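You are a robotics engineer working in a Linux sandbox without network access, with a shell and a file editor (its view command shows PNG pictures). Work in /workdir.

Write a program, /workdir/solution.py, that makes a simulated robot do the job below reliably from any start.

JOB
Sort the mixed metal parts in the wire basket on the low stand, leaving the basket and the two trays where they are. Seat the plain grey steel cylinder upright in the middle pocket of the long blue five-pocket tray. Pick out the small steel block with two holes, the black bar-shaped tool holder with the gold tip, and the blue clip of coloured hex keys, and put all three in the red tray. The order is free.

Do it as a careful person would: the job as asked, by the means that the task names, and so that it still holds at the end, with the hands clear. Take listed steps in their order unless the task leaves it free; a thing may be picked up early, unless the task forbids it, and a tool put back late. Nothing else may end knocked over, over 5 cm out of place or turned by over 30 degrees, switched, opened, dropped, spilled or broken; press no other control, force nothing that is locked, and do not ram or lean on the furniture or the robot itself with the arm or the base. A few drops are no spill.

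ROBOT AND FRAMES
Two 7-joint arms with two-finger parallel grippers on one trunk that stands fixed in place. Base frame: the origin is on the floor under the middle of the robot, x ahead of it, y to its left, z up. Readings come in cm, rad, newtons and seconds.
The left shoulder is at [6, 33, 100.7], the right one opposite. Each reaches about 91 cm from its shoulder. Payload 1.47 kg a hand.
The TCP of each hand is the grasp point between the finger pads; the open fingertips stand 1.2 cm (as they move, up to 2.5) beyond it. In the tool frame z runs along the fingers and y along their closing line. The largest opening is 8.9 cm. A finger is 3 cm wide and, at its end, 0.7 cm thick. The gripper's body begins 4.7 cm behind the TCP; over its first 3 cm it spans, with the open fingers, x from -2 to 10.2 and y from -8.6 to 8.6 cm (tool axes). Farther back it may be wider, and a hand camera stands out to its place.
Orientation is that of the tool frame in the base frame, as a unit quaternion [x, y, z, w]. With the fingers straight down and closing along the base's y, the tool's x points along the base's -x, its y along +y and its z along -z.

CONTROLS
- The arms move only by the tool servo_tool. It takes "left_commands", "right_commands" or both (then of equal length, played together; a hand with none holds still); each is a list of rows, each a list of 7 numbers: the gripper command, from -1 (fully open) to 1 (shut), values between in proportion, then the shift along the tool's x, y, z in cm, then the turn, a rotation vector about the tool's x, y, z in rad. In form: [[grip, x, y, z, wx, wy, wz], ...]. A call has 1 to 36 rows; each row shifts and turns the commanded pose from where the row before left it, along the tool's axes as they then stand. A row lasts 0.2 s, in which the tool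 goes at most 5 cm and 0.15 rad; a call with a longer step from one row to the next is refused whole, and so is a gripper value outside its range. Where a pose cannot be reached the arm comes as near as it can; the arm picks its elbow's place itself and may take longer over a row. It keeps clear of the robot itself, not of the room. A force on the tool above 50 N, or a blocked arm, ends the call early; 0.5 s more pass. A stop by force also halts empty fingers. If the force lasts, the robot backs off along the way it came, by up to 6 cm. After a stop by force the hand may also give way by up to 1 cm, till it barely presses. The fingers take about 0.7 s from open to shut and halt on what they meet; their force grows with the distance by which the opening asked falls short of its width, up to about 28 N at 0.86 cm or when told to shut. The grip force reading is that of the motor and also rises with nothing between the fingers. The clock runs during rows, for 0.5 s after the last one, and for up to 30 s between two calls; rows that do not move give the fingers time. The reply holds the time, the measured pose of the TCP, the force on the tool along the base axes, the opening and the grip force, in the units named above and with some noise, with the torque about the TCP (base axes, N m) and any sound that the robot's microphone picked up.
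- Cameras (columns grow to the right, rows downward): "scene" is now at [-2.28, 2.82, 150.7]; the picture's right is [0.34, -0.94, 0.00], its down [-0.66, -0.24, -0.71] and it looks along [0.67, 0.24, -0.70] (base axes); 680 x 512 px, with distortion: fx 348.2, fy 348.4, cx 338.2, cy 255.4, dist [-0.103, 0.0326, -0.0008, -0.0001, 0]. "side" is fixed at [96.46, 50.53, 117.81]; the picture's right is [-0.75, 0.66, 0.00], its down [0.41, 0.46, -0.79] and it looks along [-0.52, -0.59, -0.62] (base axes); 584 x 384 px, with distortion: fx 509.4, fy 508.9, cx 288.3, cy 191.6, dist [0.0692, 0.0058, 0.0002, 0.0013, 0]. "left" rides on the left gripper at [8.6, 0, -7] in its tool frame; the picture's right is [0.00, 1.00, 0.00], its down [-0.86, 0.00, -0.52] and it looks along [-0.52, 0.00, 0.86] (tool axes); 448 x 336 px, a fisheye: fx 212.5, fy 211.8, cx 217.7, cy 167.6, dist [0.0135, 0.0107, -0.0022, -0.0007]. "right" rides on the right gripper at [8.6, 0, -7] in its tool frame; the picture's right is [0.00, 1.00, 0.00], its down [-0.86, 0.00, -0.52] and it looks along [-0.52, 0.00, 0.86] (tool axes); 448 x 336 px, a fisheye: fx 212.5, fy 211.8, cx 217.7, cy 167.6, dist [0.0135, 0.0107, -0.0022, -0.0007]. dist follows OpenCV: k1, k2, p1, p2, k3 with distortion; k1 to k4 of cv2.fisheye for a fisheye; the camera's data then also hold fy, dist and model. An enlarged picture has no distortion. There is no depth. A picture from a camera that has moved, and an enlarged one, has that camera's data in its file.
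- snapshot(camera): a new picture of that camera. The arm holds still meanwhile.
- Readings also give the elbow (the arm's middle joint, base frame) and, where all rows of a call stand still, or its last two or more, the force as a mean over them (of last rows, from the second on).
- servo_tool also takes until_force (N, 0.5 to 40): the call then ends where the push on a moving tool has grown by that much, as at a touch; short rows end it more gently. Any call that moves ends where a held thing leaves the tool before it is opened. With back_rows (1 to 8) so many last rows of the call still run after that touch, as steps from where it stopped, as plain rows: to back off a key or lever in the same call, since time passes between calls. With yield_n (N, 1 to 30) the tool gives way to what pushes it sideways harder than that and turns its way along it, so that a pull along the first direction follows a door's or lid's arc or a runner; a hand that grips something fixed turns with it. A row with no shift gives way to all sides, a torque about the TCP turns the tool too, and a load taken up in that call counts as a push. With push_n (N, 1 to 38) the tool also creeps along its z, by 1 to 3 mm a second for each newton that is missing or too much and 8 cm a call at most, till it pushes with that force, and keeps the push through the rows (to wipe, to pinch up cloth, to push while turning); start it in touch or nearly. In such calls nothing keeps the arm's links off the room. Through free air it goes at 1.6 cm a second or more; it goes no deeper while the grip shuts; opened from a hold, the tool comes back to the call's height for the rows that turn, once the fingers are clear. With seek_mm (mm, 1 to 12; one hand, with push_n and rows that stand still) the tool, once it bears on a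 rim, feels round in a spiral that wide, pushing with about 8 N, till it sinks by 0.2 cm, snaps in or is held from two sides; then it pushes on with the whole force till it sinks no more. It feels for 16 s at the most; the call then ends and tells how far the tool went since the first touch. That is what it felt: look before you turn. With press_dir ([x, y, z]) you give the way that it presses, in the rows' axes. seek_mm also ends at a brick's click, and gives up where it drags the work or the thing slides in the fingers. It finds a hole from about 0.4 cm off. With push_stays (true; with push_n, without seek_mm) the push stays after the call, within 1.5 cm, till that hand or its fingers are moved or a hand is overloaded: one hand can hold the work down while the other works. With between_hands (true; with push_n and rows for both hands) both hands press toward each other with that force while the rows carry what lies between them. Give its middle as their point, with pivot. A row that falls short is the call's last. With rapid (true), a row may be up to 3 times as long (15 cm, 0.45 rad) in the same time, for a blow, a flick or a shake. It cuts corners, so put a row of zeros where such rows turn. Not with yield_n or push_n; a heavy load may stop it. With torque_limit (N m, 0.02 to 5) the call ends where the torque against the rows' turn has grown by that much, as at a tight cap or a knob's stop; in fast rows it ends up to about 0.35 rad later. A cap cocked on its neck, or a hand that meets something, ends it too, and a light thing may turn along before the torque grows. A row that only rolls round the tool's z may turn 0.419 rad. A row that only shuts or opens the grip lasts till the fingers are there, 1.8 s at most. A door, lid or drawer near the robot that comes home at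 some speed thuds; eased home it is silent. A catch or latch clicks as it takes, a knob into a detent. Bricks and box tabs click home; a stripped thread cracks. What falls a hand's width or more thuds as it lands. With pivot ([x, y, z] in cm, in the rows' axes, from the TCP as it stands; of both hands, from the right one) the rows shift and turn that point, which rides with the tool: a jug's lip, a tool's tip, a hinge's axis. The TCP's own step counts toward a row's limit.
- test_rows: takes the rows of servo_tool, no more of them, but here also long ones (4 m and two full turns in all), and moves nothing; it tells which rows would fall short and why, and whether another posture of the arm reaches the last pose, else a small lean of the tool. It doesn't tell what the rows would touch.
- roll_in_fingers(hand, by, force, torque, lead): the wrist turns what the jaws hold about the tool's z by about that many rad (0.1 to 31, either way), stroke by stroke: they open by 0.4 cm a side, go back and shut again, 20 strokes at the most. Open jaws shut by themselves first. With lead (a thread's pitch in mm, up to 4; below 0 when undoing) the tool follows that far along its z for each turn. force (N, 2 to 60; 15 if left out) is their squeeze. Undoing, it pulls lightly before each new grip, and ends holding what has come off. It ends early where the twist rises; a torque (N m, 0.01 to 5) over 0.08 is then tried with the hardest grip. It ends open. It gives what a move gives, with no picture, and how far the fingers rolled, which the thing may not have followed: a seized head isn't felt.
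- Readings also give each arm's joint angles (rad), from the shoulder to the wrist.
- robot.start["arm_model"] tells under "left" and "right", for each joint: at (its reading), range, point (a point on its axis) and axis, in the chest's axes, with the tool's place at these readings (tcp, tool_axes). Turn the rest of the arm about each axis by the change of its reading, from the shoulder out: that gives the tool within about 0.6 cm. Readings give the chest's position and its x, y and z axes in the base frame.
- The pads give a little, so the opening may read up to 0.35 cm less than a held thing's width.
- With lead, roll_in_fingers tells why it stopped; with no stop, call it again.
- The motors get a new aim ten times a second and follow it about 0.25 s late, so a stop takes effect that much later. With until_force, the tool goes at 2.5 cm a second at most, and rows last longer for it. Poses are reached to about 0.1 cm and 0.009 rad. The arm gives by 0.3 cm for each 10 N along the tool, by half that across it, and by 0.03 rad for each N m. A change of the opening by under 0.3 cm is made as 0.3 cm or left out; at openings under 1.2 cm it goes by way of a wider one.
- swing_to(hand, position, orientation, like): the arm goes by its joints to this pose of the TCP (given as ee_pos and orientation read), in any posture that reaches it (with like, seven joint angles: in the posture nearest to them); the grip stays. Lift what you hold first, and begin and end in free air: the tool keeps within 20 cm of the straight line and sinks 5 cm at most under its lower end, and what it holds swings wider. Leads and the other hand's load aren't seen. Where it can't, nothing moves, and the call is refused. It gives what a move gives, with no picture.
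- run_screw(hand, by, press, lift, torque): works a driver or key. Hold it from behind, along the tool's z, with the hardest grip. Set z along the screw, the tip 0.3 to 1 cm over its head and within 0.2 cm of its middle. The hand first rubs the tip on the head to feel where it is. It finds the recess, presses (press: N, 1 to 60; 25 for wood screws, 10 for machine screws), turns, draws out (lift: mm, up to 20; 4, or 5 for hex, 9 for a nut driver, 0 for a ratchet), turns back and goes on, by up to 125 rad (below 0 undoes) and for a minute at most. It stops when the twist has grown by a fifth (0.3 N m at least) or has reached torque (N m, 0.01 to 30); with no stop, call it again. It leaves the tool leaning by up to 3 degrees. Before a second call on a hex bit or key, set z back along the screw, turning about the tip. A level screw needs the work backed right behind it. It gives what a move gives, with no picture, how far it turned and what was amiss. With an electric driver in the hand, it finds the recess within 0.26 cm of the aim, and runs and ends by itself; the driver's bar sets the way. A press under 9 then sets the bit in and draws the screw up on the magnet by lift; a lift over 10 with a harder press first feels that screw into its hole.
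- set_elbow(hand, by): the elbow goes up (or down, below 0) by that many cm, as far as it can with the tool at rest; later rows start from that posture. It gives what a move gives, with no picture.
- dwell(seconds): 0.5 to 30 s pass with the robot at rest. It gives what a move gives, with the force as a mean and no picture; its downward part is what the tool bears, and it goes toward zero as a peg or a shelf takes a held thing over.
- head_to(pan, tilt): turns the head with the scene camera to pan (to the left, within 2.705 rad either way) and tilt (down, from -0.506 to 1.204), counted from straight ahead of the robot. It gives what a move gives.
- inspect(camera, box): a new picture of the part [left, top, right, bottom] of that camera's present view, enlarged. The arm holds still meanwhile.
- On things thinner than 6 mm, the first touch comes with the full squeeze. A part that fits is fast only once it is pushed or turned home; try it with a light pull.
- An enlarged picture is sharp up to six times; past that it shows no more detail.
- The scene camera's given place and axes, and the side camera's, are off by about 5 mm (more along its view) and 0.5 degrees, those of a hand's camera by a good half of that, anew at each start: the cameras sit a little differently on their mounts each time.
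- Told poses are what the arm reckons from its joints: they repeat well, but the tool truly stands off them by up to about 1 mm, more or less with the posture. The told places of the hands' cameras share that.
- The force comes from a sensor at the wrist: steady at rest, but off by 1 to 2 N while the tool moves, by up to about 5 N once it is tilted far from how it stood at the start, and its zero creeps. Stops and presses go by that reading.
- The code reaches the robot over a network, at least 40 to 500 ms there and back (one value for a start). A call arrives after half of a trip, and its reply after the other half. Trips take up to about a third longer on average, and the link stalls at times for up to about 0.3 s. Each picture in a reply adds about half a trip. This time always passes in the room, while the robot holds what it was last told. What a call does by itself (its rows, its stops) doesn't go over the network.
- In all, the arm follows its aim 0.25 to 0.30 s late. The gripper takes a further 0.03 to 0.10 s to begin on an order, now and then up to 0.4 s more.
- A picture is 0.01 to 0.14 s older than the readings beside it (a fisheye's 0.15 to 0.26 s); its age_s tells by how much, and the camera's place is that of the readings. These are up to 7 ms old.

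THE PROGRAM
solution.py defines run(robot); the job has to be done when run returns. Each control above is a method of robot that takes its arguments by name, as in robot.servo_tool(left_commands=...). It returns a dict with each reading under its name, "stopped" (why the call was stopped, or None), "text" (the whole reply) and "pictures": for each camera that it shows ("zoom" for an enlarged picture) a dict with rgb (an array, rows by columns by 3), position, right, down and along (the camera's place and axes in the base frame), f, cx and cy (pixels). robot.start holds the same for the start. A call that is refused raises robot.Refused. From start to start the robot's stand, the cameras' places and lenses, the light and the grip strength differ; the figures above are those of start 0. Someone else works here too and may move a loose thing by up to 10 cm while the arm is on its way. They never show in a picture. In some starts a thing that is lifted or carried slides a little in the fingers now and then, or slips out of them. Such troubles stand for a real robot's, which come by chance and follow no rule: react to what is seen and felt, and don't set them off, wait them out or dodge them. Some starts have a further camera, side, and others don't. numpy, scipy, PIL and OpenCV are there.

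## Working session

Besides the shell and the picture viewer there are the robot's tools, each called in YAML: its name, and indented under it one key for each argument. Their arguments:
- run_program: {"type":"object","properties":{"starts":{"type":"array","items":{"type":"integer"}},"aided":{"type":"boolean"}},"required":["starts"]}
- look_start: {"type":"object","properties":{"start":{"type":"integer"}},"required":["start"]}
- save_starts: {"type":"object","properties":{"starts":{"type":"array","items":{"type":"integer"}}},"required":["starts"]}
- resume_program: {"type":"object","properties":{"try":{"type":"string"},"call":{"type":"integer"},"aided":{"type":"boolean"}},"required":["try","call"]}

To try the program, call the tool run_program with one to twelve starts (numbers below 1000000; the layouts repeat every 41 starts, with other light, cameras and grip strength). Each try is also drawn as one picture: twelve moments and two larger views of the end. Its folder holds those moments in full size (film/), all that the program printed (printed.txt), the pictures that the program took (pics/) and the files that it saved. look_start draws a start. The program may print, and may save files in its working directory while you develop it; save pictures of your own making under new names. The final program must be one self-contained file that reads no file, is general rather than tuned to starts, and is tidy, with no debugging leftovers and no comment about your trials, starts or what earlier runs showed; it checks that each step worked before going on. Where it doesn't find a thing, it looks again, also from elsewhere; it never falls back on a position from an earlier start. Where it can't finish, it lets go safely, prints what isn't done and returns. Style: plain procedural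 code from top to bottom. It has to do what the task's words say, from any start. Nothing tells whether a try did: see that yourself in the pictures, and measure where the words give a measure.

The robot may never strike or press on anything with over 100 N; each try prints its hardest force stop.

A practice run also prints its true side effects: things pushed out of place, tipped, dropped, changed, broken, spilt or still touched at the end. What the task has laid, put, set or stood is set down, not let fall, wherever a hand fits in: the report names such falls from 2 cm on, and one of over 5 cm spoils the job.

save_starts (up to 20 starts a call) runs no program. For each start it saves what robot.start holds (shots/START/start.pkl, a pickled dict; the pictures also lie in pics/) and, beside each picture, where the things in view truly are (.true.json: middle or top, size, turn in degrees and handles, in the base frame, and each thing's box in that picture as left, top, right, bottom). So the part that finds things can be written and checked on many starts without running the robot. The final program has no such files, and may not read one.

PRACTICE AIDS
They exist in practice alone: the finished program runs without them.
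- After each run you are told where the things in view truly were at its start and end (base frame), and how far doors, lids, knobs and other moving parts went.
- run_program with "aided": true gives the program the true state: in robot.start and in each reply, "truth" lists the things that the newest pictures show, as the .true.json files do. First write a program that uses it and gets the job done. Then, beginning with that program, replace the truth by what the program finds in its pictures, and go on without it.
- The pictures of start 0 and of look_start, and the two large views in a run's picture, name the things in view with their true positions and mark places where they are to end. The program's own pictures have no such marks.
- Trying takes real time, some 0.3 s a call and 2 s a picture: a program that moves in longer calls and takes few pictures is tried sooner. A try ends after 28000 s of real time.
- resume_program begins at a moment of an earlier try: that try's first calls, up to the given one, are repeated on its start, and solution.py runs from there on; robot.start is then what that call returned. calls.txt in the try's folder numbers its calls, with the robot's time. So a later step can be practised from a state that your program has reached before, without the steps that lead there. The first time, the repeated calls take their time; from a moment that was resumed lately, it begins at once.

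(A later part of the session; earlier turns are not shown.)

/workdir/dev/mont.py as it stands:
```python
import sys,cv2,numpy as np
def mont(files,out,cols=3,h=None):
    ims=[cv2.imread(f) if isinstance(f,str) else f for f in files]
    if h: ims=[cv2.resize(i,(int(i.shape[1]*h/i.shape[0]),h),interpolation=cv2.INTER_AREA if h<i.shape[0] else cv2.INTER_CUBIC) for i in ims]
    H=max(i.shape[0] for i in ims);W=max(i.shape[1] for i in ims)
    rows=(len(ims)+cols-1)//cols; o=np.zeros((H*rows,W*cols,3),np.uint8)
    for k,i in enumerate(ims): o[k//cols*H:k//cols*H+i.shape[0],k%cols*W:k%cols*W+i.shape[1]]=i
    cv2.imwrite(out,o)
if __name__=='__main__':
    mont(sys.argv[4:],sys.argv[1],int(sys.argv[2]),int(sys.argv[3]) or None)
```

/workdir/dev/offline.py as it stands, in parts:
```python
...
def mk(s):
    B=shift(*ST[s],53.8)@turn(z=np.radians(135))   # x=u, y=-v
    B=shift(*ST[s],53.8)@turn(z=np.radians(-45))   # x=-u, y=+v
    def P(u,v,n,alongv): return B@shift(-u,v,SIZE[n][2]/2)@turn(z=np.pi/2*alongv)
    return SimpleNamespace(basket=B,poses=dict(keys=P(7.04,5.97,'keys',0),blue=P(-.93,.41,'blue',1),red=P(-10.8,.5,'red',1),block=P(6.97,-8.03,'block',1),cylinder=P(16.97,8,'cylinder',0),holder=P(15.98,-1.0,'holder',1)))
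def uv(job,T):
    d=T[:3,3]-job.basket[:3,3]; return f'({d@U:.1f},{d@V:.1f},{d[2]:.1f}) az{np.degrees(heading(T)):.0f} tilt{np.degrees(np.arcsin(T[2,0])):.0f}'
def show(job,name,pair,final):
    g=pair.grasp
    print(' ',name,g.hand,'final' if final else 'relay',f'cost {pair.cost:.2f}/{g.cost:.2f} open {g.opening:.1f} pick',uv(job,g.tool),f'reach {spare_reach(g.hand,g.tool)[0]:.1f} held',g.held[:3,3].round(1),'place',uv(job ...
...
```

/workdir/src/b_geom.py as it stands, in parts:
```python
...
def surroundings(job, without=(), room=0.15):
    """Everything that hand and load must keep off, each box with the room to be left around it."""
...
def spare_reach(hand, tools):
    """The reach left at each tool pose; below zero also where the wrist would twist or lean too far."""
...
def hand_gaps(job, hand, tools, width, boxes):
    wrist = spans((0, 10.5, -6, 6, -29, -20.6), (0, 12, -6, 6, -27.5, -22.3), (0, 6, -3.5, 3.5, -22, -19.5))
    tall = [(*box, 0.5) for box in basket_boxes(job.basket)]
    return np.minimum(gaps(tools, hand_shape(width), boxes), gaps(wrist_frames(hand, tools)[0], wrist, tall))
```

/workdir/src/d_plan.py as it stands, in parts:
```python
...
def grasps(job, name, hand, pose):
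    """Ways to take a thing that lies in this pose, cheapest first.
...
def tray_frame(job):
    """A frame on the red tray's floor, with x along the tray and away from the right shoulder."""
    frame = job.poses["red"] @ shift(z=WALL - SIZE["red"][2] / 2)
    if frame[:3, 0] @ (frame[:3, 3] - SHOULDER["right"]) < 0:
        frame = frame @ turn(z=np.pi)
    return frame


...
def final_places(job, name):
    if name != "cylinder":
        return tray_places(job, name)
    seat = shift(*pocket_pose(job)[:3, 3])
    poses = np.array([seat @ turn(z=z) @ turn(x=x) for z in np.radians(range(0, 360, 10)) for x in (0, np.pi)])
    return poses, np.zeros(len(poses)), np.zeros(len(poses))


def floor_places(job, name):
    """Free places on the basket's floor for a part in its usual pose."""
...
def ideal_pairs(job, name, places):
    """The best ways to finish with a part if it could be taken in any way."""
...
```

```bash
cd /workdir; cat src/d_plan.py; cat dev/offline.py
```

```text
# ---------------------------------------------------------------- choosing grasps and places


def tightness(spare, enough):
    """A cost that grows from 0 to 1 as the spare room shrinks from enough to nothing."""
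    return np.clip(1 - spare / enough, 0, 1) ** 2


def pad_depth(width, tilt):
    """How far the pads' lowest corner is below the TCP."""
    return fingertip(width) * np.cos(tilt) + PAD_HALF * abs(np.sin(tilt))


def hold_cost(name, size, tool):
    """How poorly the pads hold a thing, given the tool's pose in one of the thing's lying frames."""
    across, along = np.meshgrid(np.linspace(-1.45, 1.45, 15), fingertip(size[1]) - np.linspace(0.1, 4.0, 20))
    pad = carried(tool, np.column_stack([across.ravel(), 0 * across.ravel(), along.ravel()]))[:, [0, 2]]
    face, least = size[[0, 2]] / 2, 2.0
    if name == "cylinder":
        face, least = np.where(face > 2.5, face, 0.3), 1.3
    patch = pad[np.all(np.abs(pad) <= face, axis=1)]
    area = len(patch) * 0.0425
    if area < least:
        return np.inf
    middle = patch.mean(0)
    twist = WEIGHT[name] * abs(middle[0]) / np.linalg.norm(patch - middle, axis=1).mean()
    return np.inf if twist > 18 else twist / 18 + (least / area) ** 2


def grasps(job, name, hand, pose):
    """Ways to take a thing that lies in this pose, cheapest first.

    Each has the tool's pose, the opening to come with, and the thing's pose in the tool's frame.
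    """
    boxes = surroundings(job, without=[name]) + [(*box, -0.1) for box in thing_boxes(name, pose)]
    found = []
    for roll in (0.0, 0.2, 0.4):
        for frame, size in lying_frames(name, pose):
            if size[1] > 6:
                continue
            standing = size[2] > 5
            offsets = (-1.2, -0.6, 0.0) if name == "cylinder" and standing else np.arange(-size[0] / 2 - 0.6, 3, 0.5)
            lifts = (2.4, 3.0) if standing else (0.3, 0.8, 1.3)
            options = []
            for tilt, offset, lift in product(np.radians([-20, -10, 0, 8, 16, 22, 27, 32]), offsets, lifts):
                depth = pad_depth(size[1], tilt)
                local = shift(offset, 0, lift + depth - size[2] / 2) @ lean(tilt)
                cost = hold_cost(name, size, local) + 0.3 * abs(tilt) + 4 * roll + (size[1] > size[0] + 0.1)
                for side in {roll, -roll} if np.isfinite(cost) else ():
                    tool = frame @ raised(turn(x=side), abs(np.sin(side)) * (size[1] / 2 + 1.2)) @ local
                    options.append((cost, tool, np.linalg.inv(frame @ local) @ pose))
            if not options:
                continue
            tools = np.array([option[1] for option in options])
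            reach = spare_reach(hand, tools)
            for play in (1.6, 0.7):
                opening = size[1] + play + size[2] * np.sin(roll) * (name != "cylinder")
                todo = np.flatnonzero(reach > 0)
                room = np.min([hand_gaps(job, hand, raised(tools[todo], rise), width, boxes)
                               for rise, width in ((0, size[1] + 0.3), (0, opening), (2, opening), (4, opening))], 0)
                for i, spare in zip(todo[room > 0], room[room > 0]):
                    cost = options[i][0] + tightness(reach[i], 1.5) + 0.5 * tightness(spare, 0.3) + 0.5 * (play < 1)
                    found.append(SimpleNamespace(cost=cost, tool=tools[i], held=options[i][2], opening=opening,
                                                 width=size[1], hand=hand))
                    reach[i] = -1
        if len(found) > 10:
            break
    return sorted(found, key=lambda grasp: grasp.cost)


def tray_frame(job):
    """A frame on the red tray's floor, with x along the tray and away from the right shoulder."""
    frame = job.poses["red"] @ shift(z=WALL - SIZE["red"][2] / 2)
    if frame[:3, 0] @ (frame[:3, 3] - SHOULDER["right"]) < 0:
        frame = frame @ turn(z=np.pi)
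    return frame


def resting_ways(name, pose):
    """Turns of a thing's own frame that lay it lengthwise along x, the same side up as now if it lies."""
    frames = [(frame, size) for frame, size in lying_frames(name, pose) if size[0] == SIZE[name].max()]
    if frames:
        return [(np.linalg.inv(frame) @ pose, size) for frame, size in frames]
    return [(turn(x=x) @ turn(z=z), SIZE[name]) for x, z in product((0, np.pi), repeat=2)]


def tray_places(job, name):
    """Poses for a part in the red tray, with their costs and the height each is let go above its rest.

    The three parts only just fit side by side: the clip goes forward by one wall, the block back by the
    other, and the holder, nose first, between them. Lower places are always preferred.
    """
    frame, inside = tray_frame(job), SIZE["red"][:2] / 2 - WALL
    others = [(*box, 0.0) for other in PARTS if other != name and other in job.poses
              for box in thing_boxes(other, job.poses[other])]
    side = TRAY_SIDE.get(name, 0)
    poses, costs, drops = [], [], []
    for way, size in resting_ways(name, job.poses[name]):
        length, across = inside[0] - size[0] / 2 - 0.5, inside[1] - size[1] / 2 - 1.8
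        for pitch in np.radians([0] if side else [0, 7, 11]):
            grid = np.array(list(product(np.linspace(-length, length, 15),
                                         np.linspace(-across, across, 5 if side else 29))))
            low = size[0] / 2 * np.sin(pitch) + size[2] / 2 * np.cos(pitch)
            level = np.array([frame @ shift(x, y, low) @ turn(y=pitch) @ way for x, y in grid])
            rest, spare = np.full(len(grid), np.inf), np.zeros(len(grid))
            for height in np.arange(4.0, -0.01, -0.2):
                room = thing_gaps(name, raised(level, height), others)
                free = (room > -0.08) & ((rest <= height + 0.21) | (height > 3.99))
                rest[free], spare[free] = height, room[free]
            wish = 0.5 * (length - side * grid[:, 0]) + 0.5 * (across - side * grid[:, 1]) if side else 0 * rest
            keep = np.isfinite(rest)
            for drop in (0.0, 0.6, 1.2):
                poses += [raised(pose, height + drop) for pose, height in zip(level[keep], rest[keep])]
                costs += list((wish + 3 * rest + 2 * drop + 6 * pitch - 3 * np.minimum(spare, 0.4))[keep])
                drops += [drop] * keep.sum()
    return np.array(poses), np.array(costs), np.array(drops)


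def pocket_pose(job):
    """The cylinder's pose when it is seated in the middle pocket."""
    return job.poses["blue"] @ shift(z=POCKET_FLOOR + (SIZE["cylinder"][2] - SIZE["blue"][2]) / 2)


def final_places(job, name):
    if name != "cylinder":
        return tray_places(job, name)
    seat = shift(*pocket_pose(job)[:3, 3])
    poses = np.array([seat @ turn(z=z) @ turn(x=x) for z in np.radians(range(0, 360, 10)) for x in (0, np.pi)])
    return poses, np.zeros(len(poses)), np.zeros(len(poses))


def floor_places(job, name):
    """Free places on the basket's floor for a part in its usual pose."""
    ways = [turn(), turn(x=np.pi)] if name == "cylinder" else [resting_ways(name, job.poses[name])[0][0]]
    poses = []
    for way, z in product(ways, np.radians(range(0, 360, 30))):
        turned = shift(z=half_height(name, way)) @ turn(z=z) @ way
        poses += [job.basket @ shift(x, y) @ turned for x in np.arange(-22, 23, 1.5) for y in np.arange(-10.5, 11, 1.5)]
    poses = np.array(poses)
    room = thing_gaps(name, poses, surroundings(job, without=[name], room=0.8)[1:])
    inside_tray = np.all(np.abs((np.linalg.inv(job.poses["red"]) @ poses)[:, :2, 3]) < SIZE["red"][:2] / 2, axis=1)
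    keep = (room > 0) & ~inside_tray
    away = np.linalg.norm(poses[keep, :2, 3] - job.poses[name][:2, 3], axis=1)
    return poses[keep], 0.03 * away + tightness(room[keep], 1.5), np.zeros(keep.sum())


def best_pairs(job, name, options, places, count=1):
    """The cheapest pairs of a grasp and a place at which that hand also reaches, fits and can open."""
    if not options or not len(places[0]):
        return []
    poses, place_costs, drops = places
    hand, boxes = options[0].hand, surroundings(job, without=[name], room=0.1)
    pairs = []
    for g, grasp in enumerate(options):
        tools = poses @ np.linalg.inv(grasp.held)
        reach = spare_reach(hand, tools)
        swing = np.abs(np.angle((tools[:, 0, 0] + 1j * tools[:, 1, 0]) * np.exp(-1j * heading(grasp.tool))))
        cost = grasp.cost + place_costs + 0.7 * tightness(reach, 1.0) + 0.1 * swing
        pairs += [np.column_stack([cost, 0 * cost + g, np.arange(len(poses))])[reach > 0]]
    pairs = np.concatenate(pairs)
    pairs = pairs[np.argsort(pairs[:, 0])][:120000]
    found = []
    for start in range(0, len(pairs), 1500):
        if len(found) >= count and found[count - 1].cost < pairs[start, 0] + 0.3:
            break
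        costs, g, p = pairs[start:start + 1500].T
        g, p = g.astype(int), p.astype(int)
        tools = poses[p] @ np.linalg.inv([options[k].held for k in g])
        widths = np.array([options[k].width for k in g])
        room = np.full(len(g), 9.0)
        for width, rise in product(set(widths), (0, 2, 4)):
            todo = (widths == width) & (room > 0)
            room[todo] = np.minimum(room[todo], hand_gaps(job, hand, raised(tools[todo], rise), width + 0.5, boxes))
        found += [SimpleNamespace(cost=costs[i] + 0.7 * tightness(room[i], 0.3), grasp=options[g[i]], tool=tools[i],
                                  pose=poses[p[i]], drop=drops[p[i]]) for i in np.flatnonzero(room > 0)]
        found.sort(key=lambda pair: pair.cost)
    return found[:count]


def ideal_pairs(job, name, places):
    """The best ways to finish with a part if it could be taken in any way."""
    poses, costs, _ = places
    pairs = []
    for hand in SHOULDER:
        outward = poses[0][:3, 3] - SHOULDER[hand]
        sample = poses[np.argmin(costs)].copy()
        sample[:3, 3] = poses[0][:3, 3] - outward * [0.2, 0.2, 0] + 30 * UP
        options = grasps(job, name, hand, sample)
        pairs += best_pairs(job, name, options[::1 + len(options) // 400], places, count=40)
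    return sorted(pairs, key=lambda pair: pair.cost)


def plan_part(job, name, tolerance):
    """The next move for a part: to its final place, or to a place from which that can be done well."""
    options = {hand: grasps(job, name, hand, job.poses[name]) for hand in SHOULDER}
    places = final_places(job, name)
    direct = [pair for hand in SHOULDER for pair in best_pairs(job, name, options[hand], places)]
    direct = min(direct, key=lambda pair: pair.cost, default=None)
    ideal = ideal_pairs(job, name, places)
    if direct and (not ideal or direct.cost < ideal[0].cost + tolerance):
        return direct, places, True
    poses, costs, drops = floor_places(job, name)
    onward = np.full(len(poses), np.inf)
    boxes = surroundings(job, without=[name])
    for pair in list({id(pair.grasp): pair for pair in reversed(ideal)}.values())[-4:]:
        grasp = pair.grasp
        for flip in (turn(), turn(z=np.pi), turn(x=np.pi), turn(y=np.pi)):
            tools = poses @ flip @ np.linalg.inv(grasp.held)
            reach = spare_reach(grasp.hand, tools)
            todo = np.flatnonzero(reach > 0.5)
            room = np.min([hand_gaps(job, grasp.hand, raised(tools[todo], rise), grasp.opening + 1, boxes)
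                           for rise in (0.6, 4)], 0)
            cost = pair.cost - ideal[0].cost + tightness(reach[todo], 2.5) + tightness(room, 0.8)
            onward[todo] = np.minimum(onward[todo], np.where(room > 0, cost, np.inf))
    keep = np.isfinite(onward)
    stops = poses[keep], (costs + onward)[keep], drops[keep]
    relay = [pair for hand in SHOULDER for pair in best_pairs(job, name, options[hand][:150], stops)]
    if relay:
        return min(relay, key=lambda pair: pair.cost), stops, False
    if direct:
        return direct, places, True
    raise Trouble(f"there is no way to move the {WORDS[name]}")

import time,sys
import numpy as np
src=''.join(open(f'src/{n}.py').read() for n in ('a_head','b_geom','d_plan'))
exec(src)
U=np.array([-1,1,0])/2**.5;V=np.array([1,1,0])/2**.5
ST={'A':(66.96,3.07),'B':(74.03,-4.0),'C':(74.03,3.07),'D':(70.495,-.465)}
def mk(s):
    B=shift(*ST[s],53.8)@turn(z=np.radians(135))   # x=u, y=-v
    B=shift(*ST[s],53.8)@turn(z=np.radians(-45))   # x=-u, y=+v
    def P(u,v,n,alongv): return B@shift(-u,v,SIZE[n][2]/2)@turn(z=np.pi/2*alongv)
    return SimpleNamespace(basket=B,poses=dict(keys=P(7.04,5.97,'keys',0),blue=P(-.93,.41,'blue',1),red=P(-10.8,.5,'red',1),block=P(6.97,-8.03,'block',1),cylinder=P(16.97,8,'cylinder',0),holder=P(15.98,-1.0,'holder',1)))
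def uv(job,T):
    d=T[:3,3]-job.basket[:3,3]; return f'({d@U:.1f},{d@V:.1f},{d[2]:.1f}) az{np.degrees(heading(T)):.0f} tilt{np.degrees(np.arcsin(T[2,0])):.0f}'
def show(job,name,pair,final):
    g=pair.grasp
    print(' ',name,g.hand,'final' if final else 'relay',f'cost {pair.cost:.2f}/{g.cost:.2f} open {g.opening:.1f} pick',uv(job,g.tool),f'reach {spare_reach(g.hand,g.tool)[0]:.1f} held',g.held[:3,3].round(1),'place',uv(job,pair.tool),f'reach {spare_reach(g.hand,pair.tool)[0]:.1f}','tray',(np.linalg.inv(tray_frame(job))@pair.pose)[:3,3].round(2),pair.drop)
if __name__=='__main__':
  for s in sys.argv[1]:
    job=mk(s); print(s)
    for name in PARTS:
        for k in range(3):
            t=time.time(); pair,places,final=plan_part(job,name,0.5); show(job,name,pair,final); print('     time',round(time.time()-t,1))
            job.poses[name]=raised(pair.pose,-pair.drop)
            if final: break
        if name in TRAY_SIDE:
            F=tray_frame(job); L=np.linalg.inv(F)@job.poses[name]; L[1,3]=TRAY_SIDE[name]*(4.2-SIZE[name][1]/2); job.poses[name]=F@L
```

```bash
cd /workdir; cat dev/common.py dev/exp.py dev/e5.py
```

```text
import numpy as np, cv2, pickle
from scipy.spatial.transform import Rotation as Rot
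def project(cam, P):
    P=np.asarray(P,float); d=P-cam['position']
    x=d@cam['right']; y=d@cam['down']; z=d@cam['along']
    k=cam.get('dist'); m=cam.get('model')
    if m=='fisheye':
        r=np.hypot(x,y)+1e-12; t=np.arctan2(r,z); t2=t*t
        s=t*(1+t2*(k[0]+t2*(k[1]+t2*(k[2]+t2*k[3]))))/r
        a,b=x*s,y*s
    else:
        a,b=x/z,y/z
        if k is not None:
            r2=a*a+b*b; g=1+r2*(k[0]+r2*(k[1]+r2*k[4]))
            a,b=a*g+2*k[2]*a*b+k[3]*(r2+2*a*a), b*g+k[2]*(r2+2*b*b)+2*k[3]*a*b
    return np.stack([cam['cx']+cam['f']*a, cam['cy']+cam.get('fy',cam['f'])*b],-1)
def ray(cam, px):
    px=np.asarray(px,float)
    a=(px[...,0]-cam['cx'])/cam['f']; b=(px[...,1]-cam['cy'])/cam.get('fy',cam['f'])
    k=cam.get('dist'); m=cam.get('model')
    if m=='fisheye':
        rd=np.hypot(a,b)+1e-12; t=rd.copy()
        for _ in range(8):
            t2=t*t; t=rd/(1+t2*(k[0]+t2*(k[1]+t2*(k[2]+t2*k[3]))))
        x,y,z=a/rd*np.sin(t),b/rd*np.sin(t),np.cos(t)
    else:
        x,y=a.copy(),b.copy()
        if k is not None:
            for _ in range(10):
                r2=x*x+y*y; g=1+r2*(k[0]+r2*(k[1]+r2*k[4]))
                x,y=(a-2*k[2]*x*y-k[3]*(r2+2*x*x))/g,(b-k[2]*(r2+2*y*y)-2*k[3]*x*y)/g
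        z=np.ones_like(x)
    d=x[...,None]*cam['right']+y[...,None]*cam['down']+z[...,None]*cam['along']
    return d/np.linalg.norm(d,axis=-1,keepdims=True)
def onplane(cam,px,z):
    d=ray(cam,px); t=(z-cam['position'][2])/d[...,2]
    return cam['position']+d*t[...,None]
def tool_R(az,tilt,roll=0.0):
    """fingers lean toward heading az by tilt; camera on the far side; roll about vertical-ish tool z"""
    h=np.array([np.cos(az),np.sin(az),0]); up=np.array([0,0,1.])
    z=h*np.sin(tilt)-up*np.cos(tilt); x=h*np.cos(tilt)+up*np.sin(tilt)
    R=np.stack([x,np.cross(z,x),z],1)
    return R@Rot.from_rotvec([0,0,roll]).as_matrix()
def pose(r,h):
    return np.array(r[h+'_ee_pos'],float),Rot.from_quat(r[h+'_orientation']).as_matrix()
def rows_to(p0,R0,p1,R1,grip,step=3.0,turn=0.12):
    rv=Rot.from_matrix(R0.T@R1).as_rotvec()
    n=int(max(1,np.ceil(np.linalg.norm(p1-p0)/step),np.ceil(np.linalg.norm(rv)/turn)))
    rows=[];R=R0
    for i in range(n):
        rows.append([grip,*(R.T@(p1-p0)/n),*(rv/n)]); R=R@Rot.from_rotvec(rv/n).as_matrix()
    return [[float(x) for x in r] for r in rows]
def brief(r,h):
    return f"t={r['time']} {h} p={r[h+'_ee_pos']} q={r[h+'_orientation']} F={r[h+'_force']} w={r[h+'_width']} gf={r[h+'_gripper_force']} j={r[h+'_joint angles']} stop={r['stopped']}"
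U=np.array([-1,1,0])/2**.5;V=np.array([1,1,0])/2**.5
def G(w): return float(np.clip(1-2*w/8.9,-1,1))
class X:
    def __init__(s,robot):
        s.robot=robot; s.r=robot.start
        t=s.things(robot.start); s.C=np.array(t['bright parts basket']['centre'])*[1,1,0]
        s.C=min([np.array(c+(0,)) for c in((66.96,3.07),(74.03,-4.0),(74.03,3.07),(70.495,-0.465))],key=lambda c:np.linalg.norm(c-s.C))
    def things(s,r):
        T=r['truth']; T=T['things'] if isinstance(T,dict) else T
        return {t['name']:t for t in T}
    def W(s,u,v,z): return s.C+U*u+V*v+[0,0,z]
    def go(s,h,p,R,grip=-1,step=3,still=0,quiet=False,**kw):
        p0,R0=pose(s.r,h); rows=rows_to(p0,R0,np.array(p,float),R,grip,step)+[[grip,0,0,0,0,0,0]]*still
        for i in range(0,len(rows),36):
            s.r=r=s.robot.servo_tool(**{h+'_commands':rows[i:i+36]},**kw)
            if r['stopped']: break
        p1,R1=pose(r,h)
        if not quiet or r['stopped']: print('err',(p1-p).round(2),np.degrees(Rot.from_matrix(R1@R.T).as_rotvec()).round(1),'uvz',round((p1-s.C)@U,2),round((p1-s.C)@V,2),p1[2],'F',r[h+'_force'],'w',r[h+'_width'],r[h+'_gripper_force'],(r['stopped'] or '')[:60])
    def truth(s,h,*names):
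        z=s.robot.snapshot(camera=h)
        for n,t in s.things(z).items():
            if any(m in n for m in names):
                c=np.array(t.get('centre',t.get('top'))); print('   ',n,round((c-s.C)@U,2),round((c-s.C)@V,2),c[2],t['yaw'],t.get('tilt'))
        return z
    def park(s):
        for h in('left','right'):
            p,R=pose(s.r,h); s.go(h,[p[0],p[1],92],R,quiet=True)
        s.go('left',[42,30,92],pose(s.r,'left')[1],quiet=True)
        s.go('right',[42,-25,92],pose(s.r,'right')[1],quiet=True)
    def swing(s,h,p,R,**kw):
        s.r=s.robot.swing_to(hand=h,position=[float(x) for x in p],orientation=list(Rot.from_matrix(R).as_quat()),**kw); print(h,s.r[h+'_joint angles'])
def run(robot):
    r=robot.start; log=[]
    U=np.array([-1,1,0])/2**.5;V=np.array([1,1,0])/2**.5;C=np.array([66.96,3.07,0])
    def W(u,v,z): return C+U*u+V*v+[0,0,z]
    def G(w): return float(np.clip(1-2*w/8.9,-1,1))
    def go(h,p,R,grip=-1,step=3,still=0,**kw):
        nonlocal r
        p0,R0=pose(r,h); rows=rows_to(p0,R0,np.array(p,float),R,grip,step)+[[grip,0,0,0,0,0,0]]*still
        for i in range(0,len(rows),36):
            r=robot.servo_tool(**{h+'_commands':rows[i:i+36]},**kw)
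        p1,_=pose(r,h)
        print('err',(p1-p).round(2),'uvz',round((p1-C)@U,2),round((p1-C)@V,2),p1[2],'F',r[h+'_force'],'T',r[h+'_ft_torque'],'w',r[h+'_width'],r[h+'_gripper_force'],r['stopped'])
    def truth(*names):
        s=robot.snapshot(camera='right')
        for t in s['truth']['things'] if isinstance(s['truth'],dict) else s['truth']:
            if any(n in t['name'] for n in names):
                c=np.array(t['centre']); print('   ',t['name'],round((c-C)@U,2),round((c-C)@V,2),c[2],t['yaw'],t['tilt'],t['foot_top_z'])
        return s
    for h in('left','right'):
        p,R=pose(r,h); go(h,[p[0],p[1],92],R)
    go('left',[40,38,92],pose(r,'left')[1])
    go('right',[45,-15,92],pose(r,'right')[1])
    az=np.radians(45)
    R=tool_R(az,np.radians(15))
    r=robot.swing_to(hand='right',position=list(W(-5,-5,78)),orientation=list(Rot.from_matrix(R).as_quat()))
    go('right',W(-10.8,-3,66),R,G(2.5),still=3)
    s=truth('reject','basket'); print(r['text'])
    for tilt in (15,28):
        t=np.radians(tilt); R=tool_R(az,t)
        low=2.3*np.cos(t)+1.55*np.sin(t)
        for depth in (0.6,1.5,2.5,3.4):
            print('tilt',tilt,'depth',depth)
            go('right',W(-10.8,-3,57.8-depth+low),R,G(2.5),step=1.5,still=3)
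            r=robot.servo_tool(right_commands=[[G(w),0,0,0,0,0,0] for w in np.arange(3,8.9,0.4)]+[[-1,0,0,0,0,0,0]]*3)
            print('    opened to',r['right_width'],r['right_gripper_force'],r['right_force'],r['stopped'])
            truth('reject','basket')
            r=robot.servo_tool(right_commands=[[G(2.5),0,0,0,0,0,0]]*4)
        go('right',W(-10.8,-3,64),R,G(2.5))
    print('floor touch')
    R=tool_R(az,np.radians(28))
    go('right',W(-10.8,-3,58),R,G(2.5)); go('right',W(-10.8,-3,56),R,G(2.5),step=0.2,until_force=2)
    go('right',W(-10.8,-3,64),R,G(2.5))
    truth('basket'); go('right',W(12,-3,64),R,G(2.5)); truth('basket')
    go('right',W(12,-3,58),R,G(2.5)); go('right',W(12,-3,56),R,G(2.5),step=0.2,until_force=2)
    go('right',W(12,-3,62),R,G(3.5))
    truth('basket')
    print('small moves')
    for k in range(6):
        r=robot.servo_tool(right_commands=[[G(3.5),0,0,0,0,0,0]]*1); print(r['right_ee_pos'],r['right_orientation'],r['time'])
    for k in range(3):
        r=robot.dwell(seconds=0.5); print('dwell',r['right_ee_pos'],r['right_orientation'])
    for k in range(3):
        r=robot.snapshot(camera='right'); print('snap',r['right_ee_pos'],r['right_orientation'],r['pictures']['right']['position'],r['pictures']['right']['right'])
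    for k in range(8):
        r=robot.servo_tool(right_commands=[[G(3.5),0,0.05,0,0,0,0]]*1); print('y.05',r['right_ee_pos'],r['right_orientation'])
    for k in range(8):
        r=robot.servo_tool(right_commands=[[G(3.5),0,2*(-1)**k,0,0,0,0]]*1); print('y2',r['right_ee_pos'],r['right_orientation'])
```

View /workdir/start0/pics/000_scene.png

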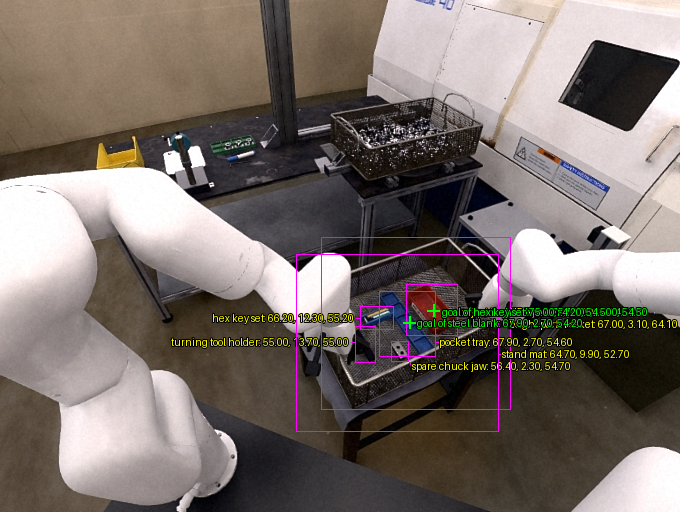

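```bash
cd /workdir; ls runs/*; ls runs/003/pics runs/004/pics runs/005/pics | head -80; cat runs/008/printed.txt | head -60
```

```text
runs/003_start2:
calls.txt
film
film.png
pics
printed.txt
solution.py

runs/004_start2:
calls.txt
film
film.png
pics
printed.txt
solution.py

runs/005_start2:
calls.txt
film
film.png
log.pkl
pics
printed.txt
solution.py

runs/006_start0:
calls.txt
film
film.png
log.pkl
pics
printed.txt
solution.py

runs/007_start0:
calls.txt
film
film.png
pics
printed.txt
solution.py

runs/008_start0:
calls.txt
film
film.png
pics
printed.txt
solution.pyls: cannot access 'runs/003/pics': No such file or directory
ls: cannot access 'runs/004/pics': No such file or directory
ls: cannot access 'runs/005/pics': No such file or directory
cat: runs/008/printed.txt: No such file or directory
```

```bash
cd /workdir; ls runs/003_start2/pics runs/004_start2/pics runs/005_start2/pics | grep png | tr '\n' ' '; echo; cat runs/008_start0/printed.txt | head -70; cat shots/0/pics/000_scene.true.json 2>/dev/null | head -c 2500; ls shots/0 shots/0/pics
```

```text
000_left.png 000_right.png 000_scene.png 000_side.png 000_left.png 000_right.png 000_scene.png 000_side.png 007_scene.png 008_zoom.png 009_zoom.png 010_zoom.png 011_side.png 013_right.png 014_side.png 015_scene.png 016_zoom.png 017_zoom.png 018_zoom.png 019_zoom.png 020_zoom.png 021_zoom.png 000_left.png 000_right.png 000_scene.png 000_side.png 007_zoom.png 011_zoom.png 013_zoom.png 016_zoom.png 018_zoom.png 019_zoom.png 022_zoom.png 024_zoom.png 026_zoom.png 027_zoom.png 
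err [0.02 0.01 0.01] uvz 32.26 -12.5 92.01 F [-0.4, 0.2, -0.4] T [-0.03, -0.06, 0.0] w 8.87 0.1 None
err [-0.01 -0.04 -0.01] uvz -7.18 -22.75 91.99 F [0.1, -0.4, -0.2] T [0.05, 0.01, 0.0] w 8.87 0.0 None
err [-0.07  0.01  0.01] uvz 43.82 5.59 92.01 F [0.1, 0.0, 0.1] T [0.0, 0.0, 0.0] w 8.87 0.1 None
err [-0.04 -0.09 -0.03] uvz 2.72 -28.4 91.97 F [-0.2, 0.0, 0.1] T [0.0, -0.02, 0.0] w 8.87 0.1 None
err [-0.04  0.01 -0.06] uvz -10.77 -3.02 65.94 F [0.2, 0.0, 0.2] T [0.0, 0.03, 0.0] w 2.49 0.0 None
    reject tray -10.83 0.54 55.8 -135.0 0 [53.8, 57.8]
    bright parts basket -0.01 0.05 64.1 135.0 0 [53.3, 74.9]
time: 12.1
left_ee_pos: [39.93, 37.99, 91.99]
left_orientation: [0.0, 1.0, 0.0, 0.001]
left_force: [-0.2, 0.0, 0.0]
left_mean force: [-0.19, 0.07, 0.01]
left_ft_torque: [-0.01, -0.03, 0.0]
left_width: 8.87
left_gripper_force: 0.1
left_joint angles: [0.522, -0.464, -0.63, 2.543, -0.318, 1.005, -3.023]
left_elbow: [-0.5, 40.31, 128.8]
right_ee_pos: [72.44, -6.68, 65.94]
right_orientation: [0.916, 0.379, 0.121, -0.049]
right_force: [0.2, 0.0, 0.2]
right_mean force: [0.5, 0.18, -0.15]
right_ft_torque: [0.0, 0.03, 0.0]
right_width: 2.49
right_gripper_force: 0.0
right_joint angles: [0.586, 1.21, -0.349, 1.175, 0.709, 0.634, -0.834]
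right_elbow: [31.3, -18.29, 106.4]
right joints allow a turn about the tool's z of: [4.014, -2.967]
chest position: [-0.01, -0.01, 100.7]
chest axes: [[1.0, 0.0, 0.0], [0.0, 1.0, 0.0], [0.0, 0.0, 1.0]]
head pan, tilt: [0.342, 0.778]
tilt 15 depth 0.6
err [-0.04  0.02  0.11] uvz -10.76 -3.01 59.93 F [0.3, 0.2, 0.1] T [-0.02, 0.04, 0.0] w 2.49 0.0 None
    opened to 8.84 0.0 [0.0, 0.0, 0.2] None
    reject tray -10.76 0.47 55.8 -135.0 0 [53.8, 57.8]
    bright parts basket -0.01 0.05 64.1 135.0 0 [53.3, 74.9]
tilt 15 depth 1.5
err [ 0.03  0.04 -0.01] uvz -10.8 -2.95 58.91 F [0.2, 0.0, 0.3] T [0.0, 0.04, 0.0] w 2.44 0.1 None
    opened to 8.93 0.0 [0.1, 0.0, -0.9] None
    reject tray -10.83 -0.16 55.9 -135.0 1 [53.8, 58.1]
    bright parts basket -0.01 0.05 64.1 135.0 0 [53.3, 74.9]
tilt 15 depth 2.5
err [0.63 0.24 1.52] uvz -11.08 -2.38 59.44 F [-1.0, -1.8, 23.0] T [-0.36, -0.33, -0.14] w 2.52 1.4 None
    opened to 8.96 0.1 [0.2, 0.1, -0.6] None
    reject tray -10.83 -0.02 56.4 -132.0 4 [53.8, 59.1]
    bright parts basket 0.21 0.26 64.1 135.0 0 [53.3, 74.9]
tilt 15 depth 3.4
err [-0.17  0.14 -0.09] uvz -10.59 -3.02 56.93 F [-0.4, -0.3, 24.2] T [-0.21, 0.12, 0.02] w 2.67 3.5 None
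    opened to 8.53 0.1 [-1.1, -0.3, 4.0] None
    reject tray -11.46 -0.23 56.1 -132.0 3 [53.8, 58.3]
    bright parts basket 0.42 0.47 64.1 136.0 0 [53.3, 74.9]
err [-0.82 -0.37 -2.26] uvz -10.49 -3.84 61.74 F [0.1, 0.1, 0.0] T [0.0, 0.02, 0.0] w 2.49 0.1 None
tilt 28 depth 0.6
err [ 0.04 -0.04  0.05] uvz -10.86 -3.0 60.01 F [0.3, 0.1, -0.1] T [0.0, 0.03, 0.01] w 2.49 0.0 None
    opened to 8.93 0.1 [0.2, 0.3, -0.7] None
    reject tray -10.9 -0.52 56.3 -135.0 3 [53.8, 58.7]
    bright parts basket 0.42 0.47 64.1 136.0 0 [53.3, 74.9]
tilt 28 depth 1.5
err [-0.06 -0.    0.03] uvz -10.76 -3.04 59.09 F [0.2, 0.1, -0.1] T [0.01, 0.02, 0.0] w 2.55 0.1 None
    opened to 9.05 0.1 [0.2, 0.1, -1.2] None
    reject tray -10.68 -1.29 56.2 -135.0 2 [53.8, 58.5]
    bright parts basket 0.42 0.47 64.1 136.0 0 [53.3, 74.9]
tilt 28 depth 2.5
err [-0.01 -0.06 -0.02] uvz -10.84 -3.05 58.04 F [0.3, 0.1, -0.1] T [0.0, 0.04, 0.0] w 2.49 0.1 None
    opened to 8.76 0.1 [0.5, 0.4, 0.1] None
    reject tray -10.83 -1.72 55.8 -135.0 0 [53.8, 57.8]
    bright parts basket 0.42 0.47 64.1 136.0 0 [53.3, 74.9]
tilt 28 depth 3.4
err [-0.06  0.05  0.02] uvz -10.73 -3.01 57.18 F [0.2, 0.1, -0.1] T [0.01, 0.02, 0.0] w 2.52 0.1 None
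    opened to 5.8 0.1 [0.3, 0.2, 0.1] None
    reject tray -10.76 -1.79 55.8 -135.0 0 [53.8, 57.8]
{"time_s": 0.0, "things": [{"name": "steel blank", "centre": [60.6, 20.7, 56.8], "size": [4.5, 4.5, 6.0], "yaw": 135.0, "tilt": 0, "foot_top_z": [53.8, 59.8]}, {"name": "blue tray third pocket", "top": [67.9, 2.7, 54.2], "size": [4.7, 4.7], "yaw": -135.0}, {"name": "spare chuck jaw", "centre": [56.4, 2.3, 54.7], "size": [2.6, 5.6, 1.8], "yaw": 135.0, "tilt": 0, "foot_top_z": [53.8, 55.6], "box": [391, 341, 408, 361]}, {"name": "reject tray", "centre": [75.0, -4.2, 55.8], "size": [17.0, 9.0, 4.0], "yaw": -135.0, "tilt": 0, "foot_top_z": [53.8, 57.8], "box": [406, 284, 457, 335]}, {"name": "turning tool holder", "centre": [55.0, 13.7, 55.0], "size": [2.0, 12.2, 2.3], "yaw": 135.0, "tilt": 0, "foot_top_z": [53.8, 56.1], "box": [355, 326, 375, 362]}, {"name": "hex key set", "centre": [66.2, 12.3, 55.2], "size": [10.5, 3.6, 2.8], "yaw": 135.0, "tilt": 0, "foot_top_z": [53.8, 56.6], "box": [360, 306, 393, 329]}, {"name": "bright parts basket", "centre": [67.0, 3.1, 64.1], "size": [58.6, 36.0, 21.6], "yaw": 135.0, "tilt": 0, "foot_top_z": [53.3, 74.9], "handles": [[87.4, -17.4, 74.5], [46.5, 23.5, 74.5]], "box": [321, 237, 510, 409]}, {"name": "pocket tray", "centre": [67.9, 2.7, 54.6], "size": [25.6, 5.4, 1.6], "yaw": -135.0, "tilt": 0, "foot_top_z": [53.8, 55.4], "box": [379, 291, 435, 356]}, {"name": "stand mat", "centre": [64.7, 9.9, 52.7], "corners": [[29.8, 11.5, 47.6], [69.1, -27.8, 53.1], [102.7, 5.3, 53.1], [62.6, 44.7, 48.4]], "top_z": 53.4, "own_corners": [[102.7, 5.3, 53.1], [62.6, 44.7, 48.4], [29.8, 11.5, 47.6], [69.1, -27.8, 53.1]], "lies_open": 0.96, "box": [296, 254, 498, 431]}]}shots/0:
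pics
start.pkl

shots/0/pics:
000_left.json
000_left.png
000_left.true.json
000_right.json
000_right.png
000_right.true.json
000_scene.json
000_scene.png
000_scene.true.json
000_side.json
000_side.png
000_side.true.json
```

```bash
cd /workdir; python3 dev/mont.py tmp/m.png 3 448 runs/004_start2/pics/016_zoom.png runs/004_start2/pics/017_zoom.png runs/004_start2/pics/018_zoom.png runs/004_start2/pics/019_zoom.png runs/004_start2/pics/020_zoom.png runs/004_start2/pics/021_zoom.png
```

```text
(no output)
```

View /workdir/tmp/m.png

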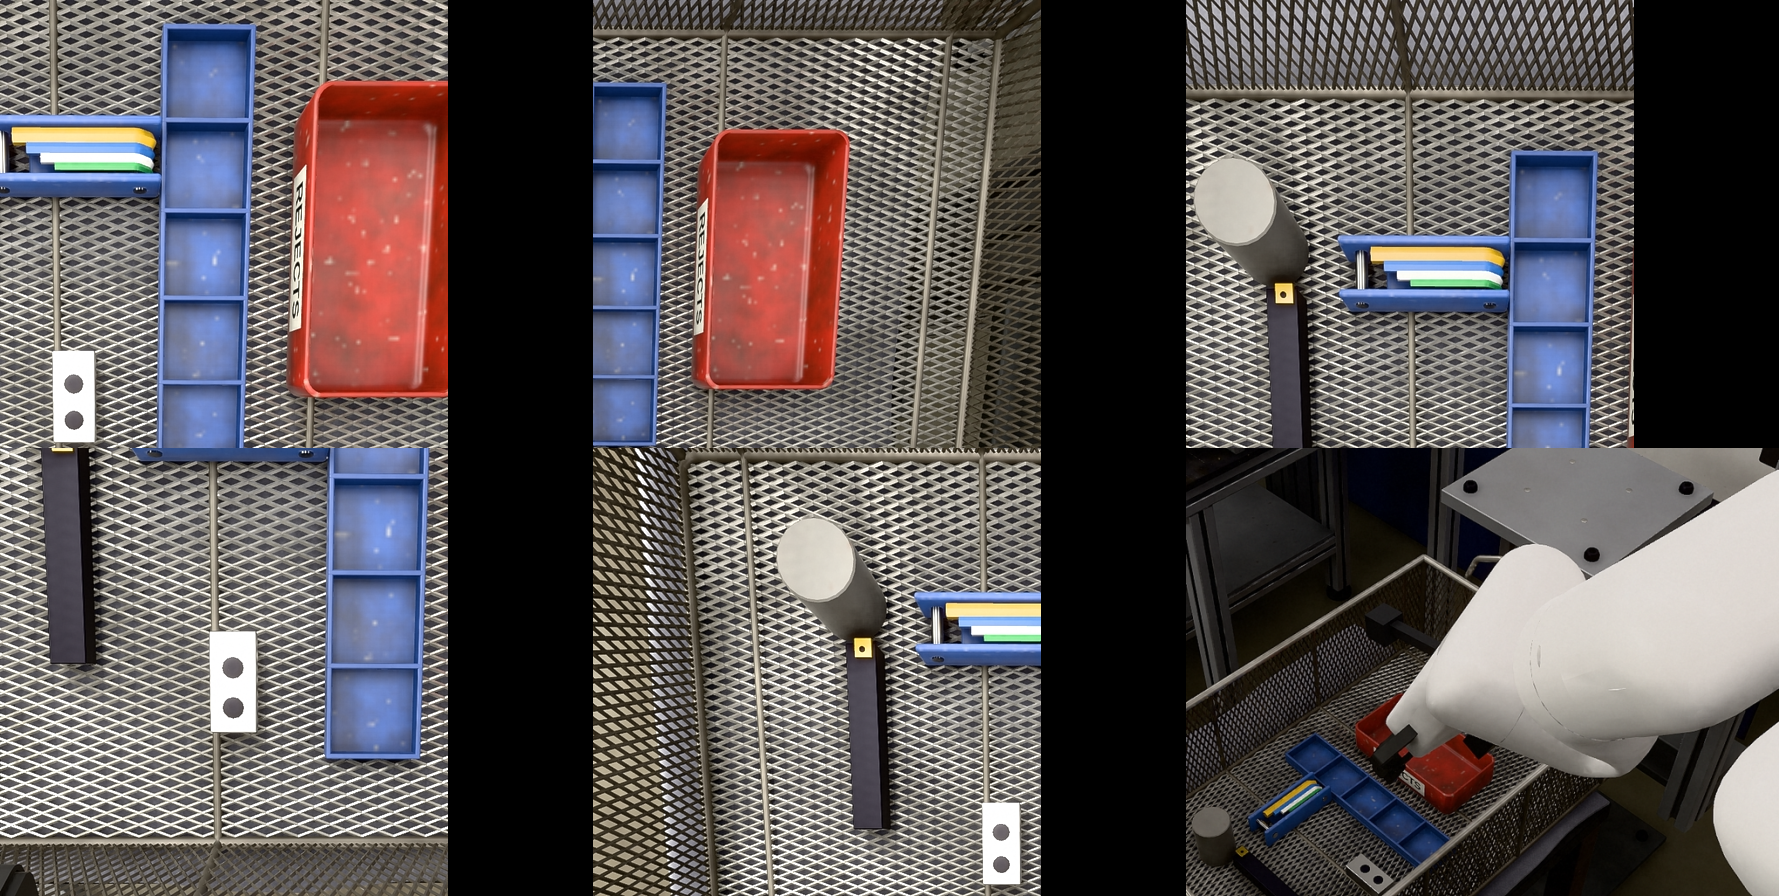

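```bash
cd /workdir; cat > tmp/dbg.py <<'E'
import sys; sys.argv=['x','']
exec(open('dev/offline.py').read().split("if __name__")[0])
job=mk('C'); name='keys'
for hand in SHOULDER:
    t=time.time(); o=grasps(job,name,hand,job.poses[name]); print(hand,len(o),time.time()-t)
    for g in o[:3]: print('  ',round(g.cost,2),uv(job,g.tool),g.opening)
t=time.time(); places=final_places(job,name); print(len(places[0]),time.time()-t, places[1].min())
t=time.time(); ideal=ideal_pairs(job,name,places); print(len(ideal),time.time()-t)
for p in ideal[:5]: show(job,name,p,True)
t=time.time(); fp=floor_places(job,name); print(len(fp[0]),time.time()-t)
E
python3 tmp/dbg.py
```

```text
left 113 0.26015353202819824
   0.2 (7.4,6.0,3.5) az-45 tilt8 5.2
   0.21 (6.9,6.0,3.5) az-45 tilt8 5.2
   0.25 (7.9,6.0,3.5) az-45 tilt8 5.2
right 0 0.4224379062652588
450 0.05071091651916504 -1.2000000000000108
0 1.1831417083740234
536 0.14563584327697754
```

```bash
cd /workdir; cat > tmp/dbg.py <<'E'
import sys; sys.argv=['x','']
exec(open('dev/offline.py').read().split("if __name__")[0])
job=mk('C'); name='keys'
places=final_places(job,name); poses,costs,_=places
F=tray_frame(job); print(F.round(2))
print([(np.linalg.inv(F)@p)[:3,3].round(2) for p in poses[np.argsort(costs)[:5]]], np.sort(costs)[:5])
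for hand in SHOULDER:
    outward = poses[0][:3, 3] - SHOULDER[hand]
    sample = poses[np.argmin(costs)].copy()
    sample[:3, 3] = poses[0][:3, 3] - outward * [0.2, 0.2, 0] + 30 * UP
    options = grasps(job, name, hand, sample); print(hand,len(options))
    for g in options[:3]: print('  ',round(g.cost,2),uv(job,g.tool),g.opening,g.held[:3,3].round(1))
    best=-9
    boxes=surroundings(job, without=[name], room=0.1)
    for g in options:
        tools=poses@np.linalg.inv(g.held); r=spare_reach(hand,tools)
        if (r>0).any():
            room=hand_gaps(job,hand,tools[r>0],g.width+.5,boxes)
            if room.max()>best: best=room.max(); print('   reach',r.max().round(2),'room',best,g.held[:3,3].round(1),uv(job,tools[r>0][room.argmax()]))
E
python3 tmp/dbg.py
```

```text
[[ 0.71 -0.71  0.   82.02]
 [ 0.71  0.71  0.   -4.21]
 [ 0.    0.    1.   54.1 ]
 [ 0.    0.    0.    1.  ]]
[array([2.45, 0.6 , 1.4 ]), array([2.45, 0.6 , 1.4 ]), array([2.45, 0.3 , 1.4 ]), array([2.45, 0.3 , 1.4 ]), array([2.1, 0.6, 1.4])] [-1.2   -1.2   -1.05  -1.05  -1.025]
left 671
   0.09 (4.7,-6.8,33.1) az45 tilt0 5.2 [-0.2 -0.   1.4]
   0.09 (4.7,-7.1,33.1) az-135 tilt0 5.2 [-0.2  0.   1.4]
   0.11 (4.7,-7.3,33.1) az45 tilt0 5.2 [0.3 0.  1.4]
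right 386
   0.09 (-4.6,-16.1,33.1) az45 tilt0 5.2 [-0.2  0.   1.4]
   0.11 (-4.6,-16.6,33.1) az45 tilt0 5.2 [0.3 0.  1.4]
   0.13 (-4.6,-16.1,33.6) az45 tilt0 5.2 [-0.2  0.   1.9]
   reach 0.12 room -2.2264051 [-0.2 -0.   2. ] (-10.2,-2.8,4.7) az45 tilt32
   reach 0.53 room -2.170226 [ 0.2 -0.   2.3] (-10.2,-3.3,3.5) az45 tilt32
   reach 0.16 room -2.0448694 [ 0.8 -0.   2.4] (-10.2,-3.8,4.7) az45 tilt27
   reach 0.02 room -1.2519321 [ 2.  -0.   2.7] (-10.2,-4.8,4.7) az45 tilt22
   reach 0.19 room -1.1514435 [ 1.8 -0.   3.2] (-10.2,-4.8,5.2) az45 tilt22
   reach 0.6 room -1.0525007 [2.3 0.  3.4] (-10.2,-4.6,5.2) az45 tilt22
   reach 0.03 room -0.5750923 [ 3.6 -0.   3.3] (-10.2,-6.3,5.1) az45 tilt16
   reach 0.18 room -0.50782204 [ 3.4 -0.   3.8] (-10.2,-6.3,5.6) az45 tilt16
   reach 0.6 room -0.41441822 [3.9 0.  3.9] (-10.2,-6.1,5.6) az45 tilt16
```

```bash
cd /workdir; ls runs/008_start0/film runs/007_start0/film; python3 dev/mont.py tmp/m.png 2 512 runs/004_start2/pics/007_scene.png runs/004_start2/pics/011_side.png runs/004_start2/pics/009_zoom.png runs/004_start2/pics/014_side.png
```

```text
runs/007_start0/film:
00_0s.png
01_6s.png
02_18s.png
03_24s.png
04_35s.png
05_42s.png
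06_57s.png
07_64s.png
08_76s.png
09_82s.png
10_105s.png
11_109s.png

runs/008_start0/film:
00_0s.png
01_5s.png
02_19s.png
03_29s.png
04_40s.png
05_71s.png
06_83s.png
07_89s.png
08_98s.png
09_145s.png
10_162s.png
11_169s.png
```

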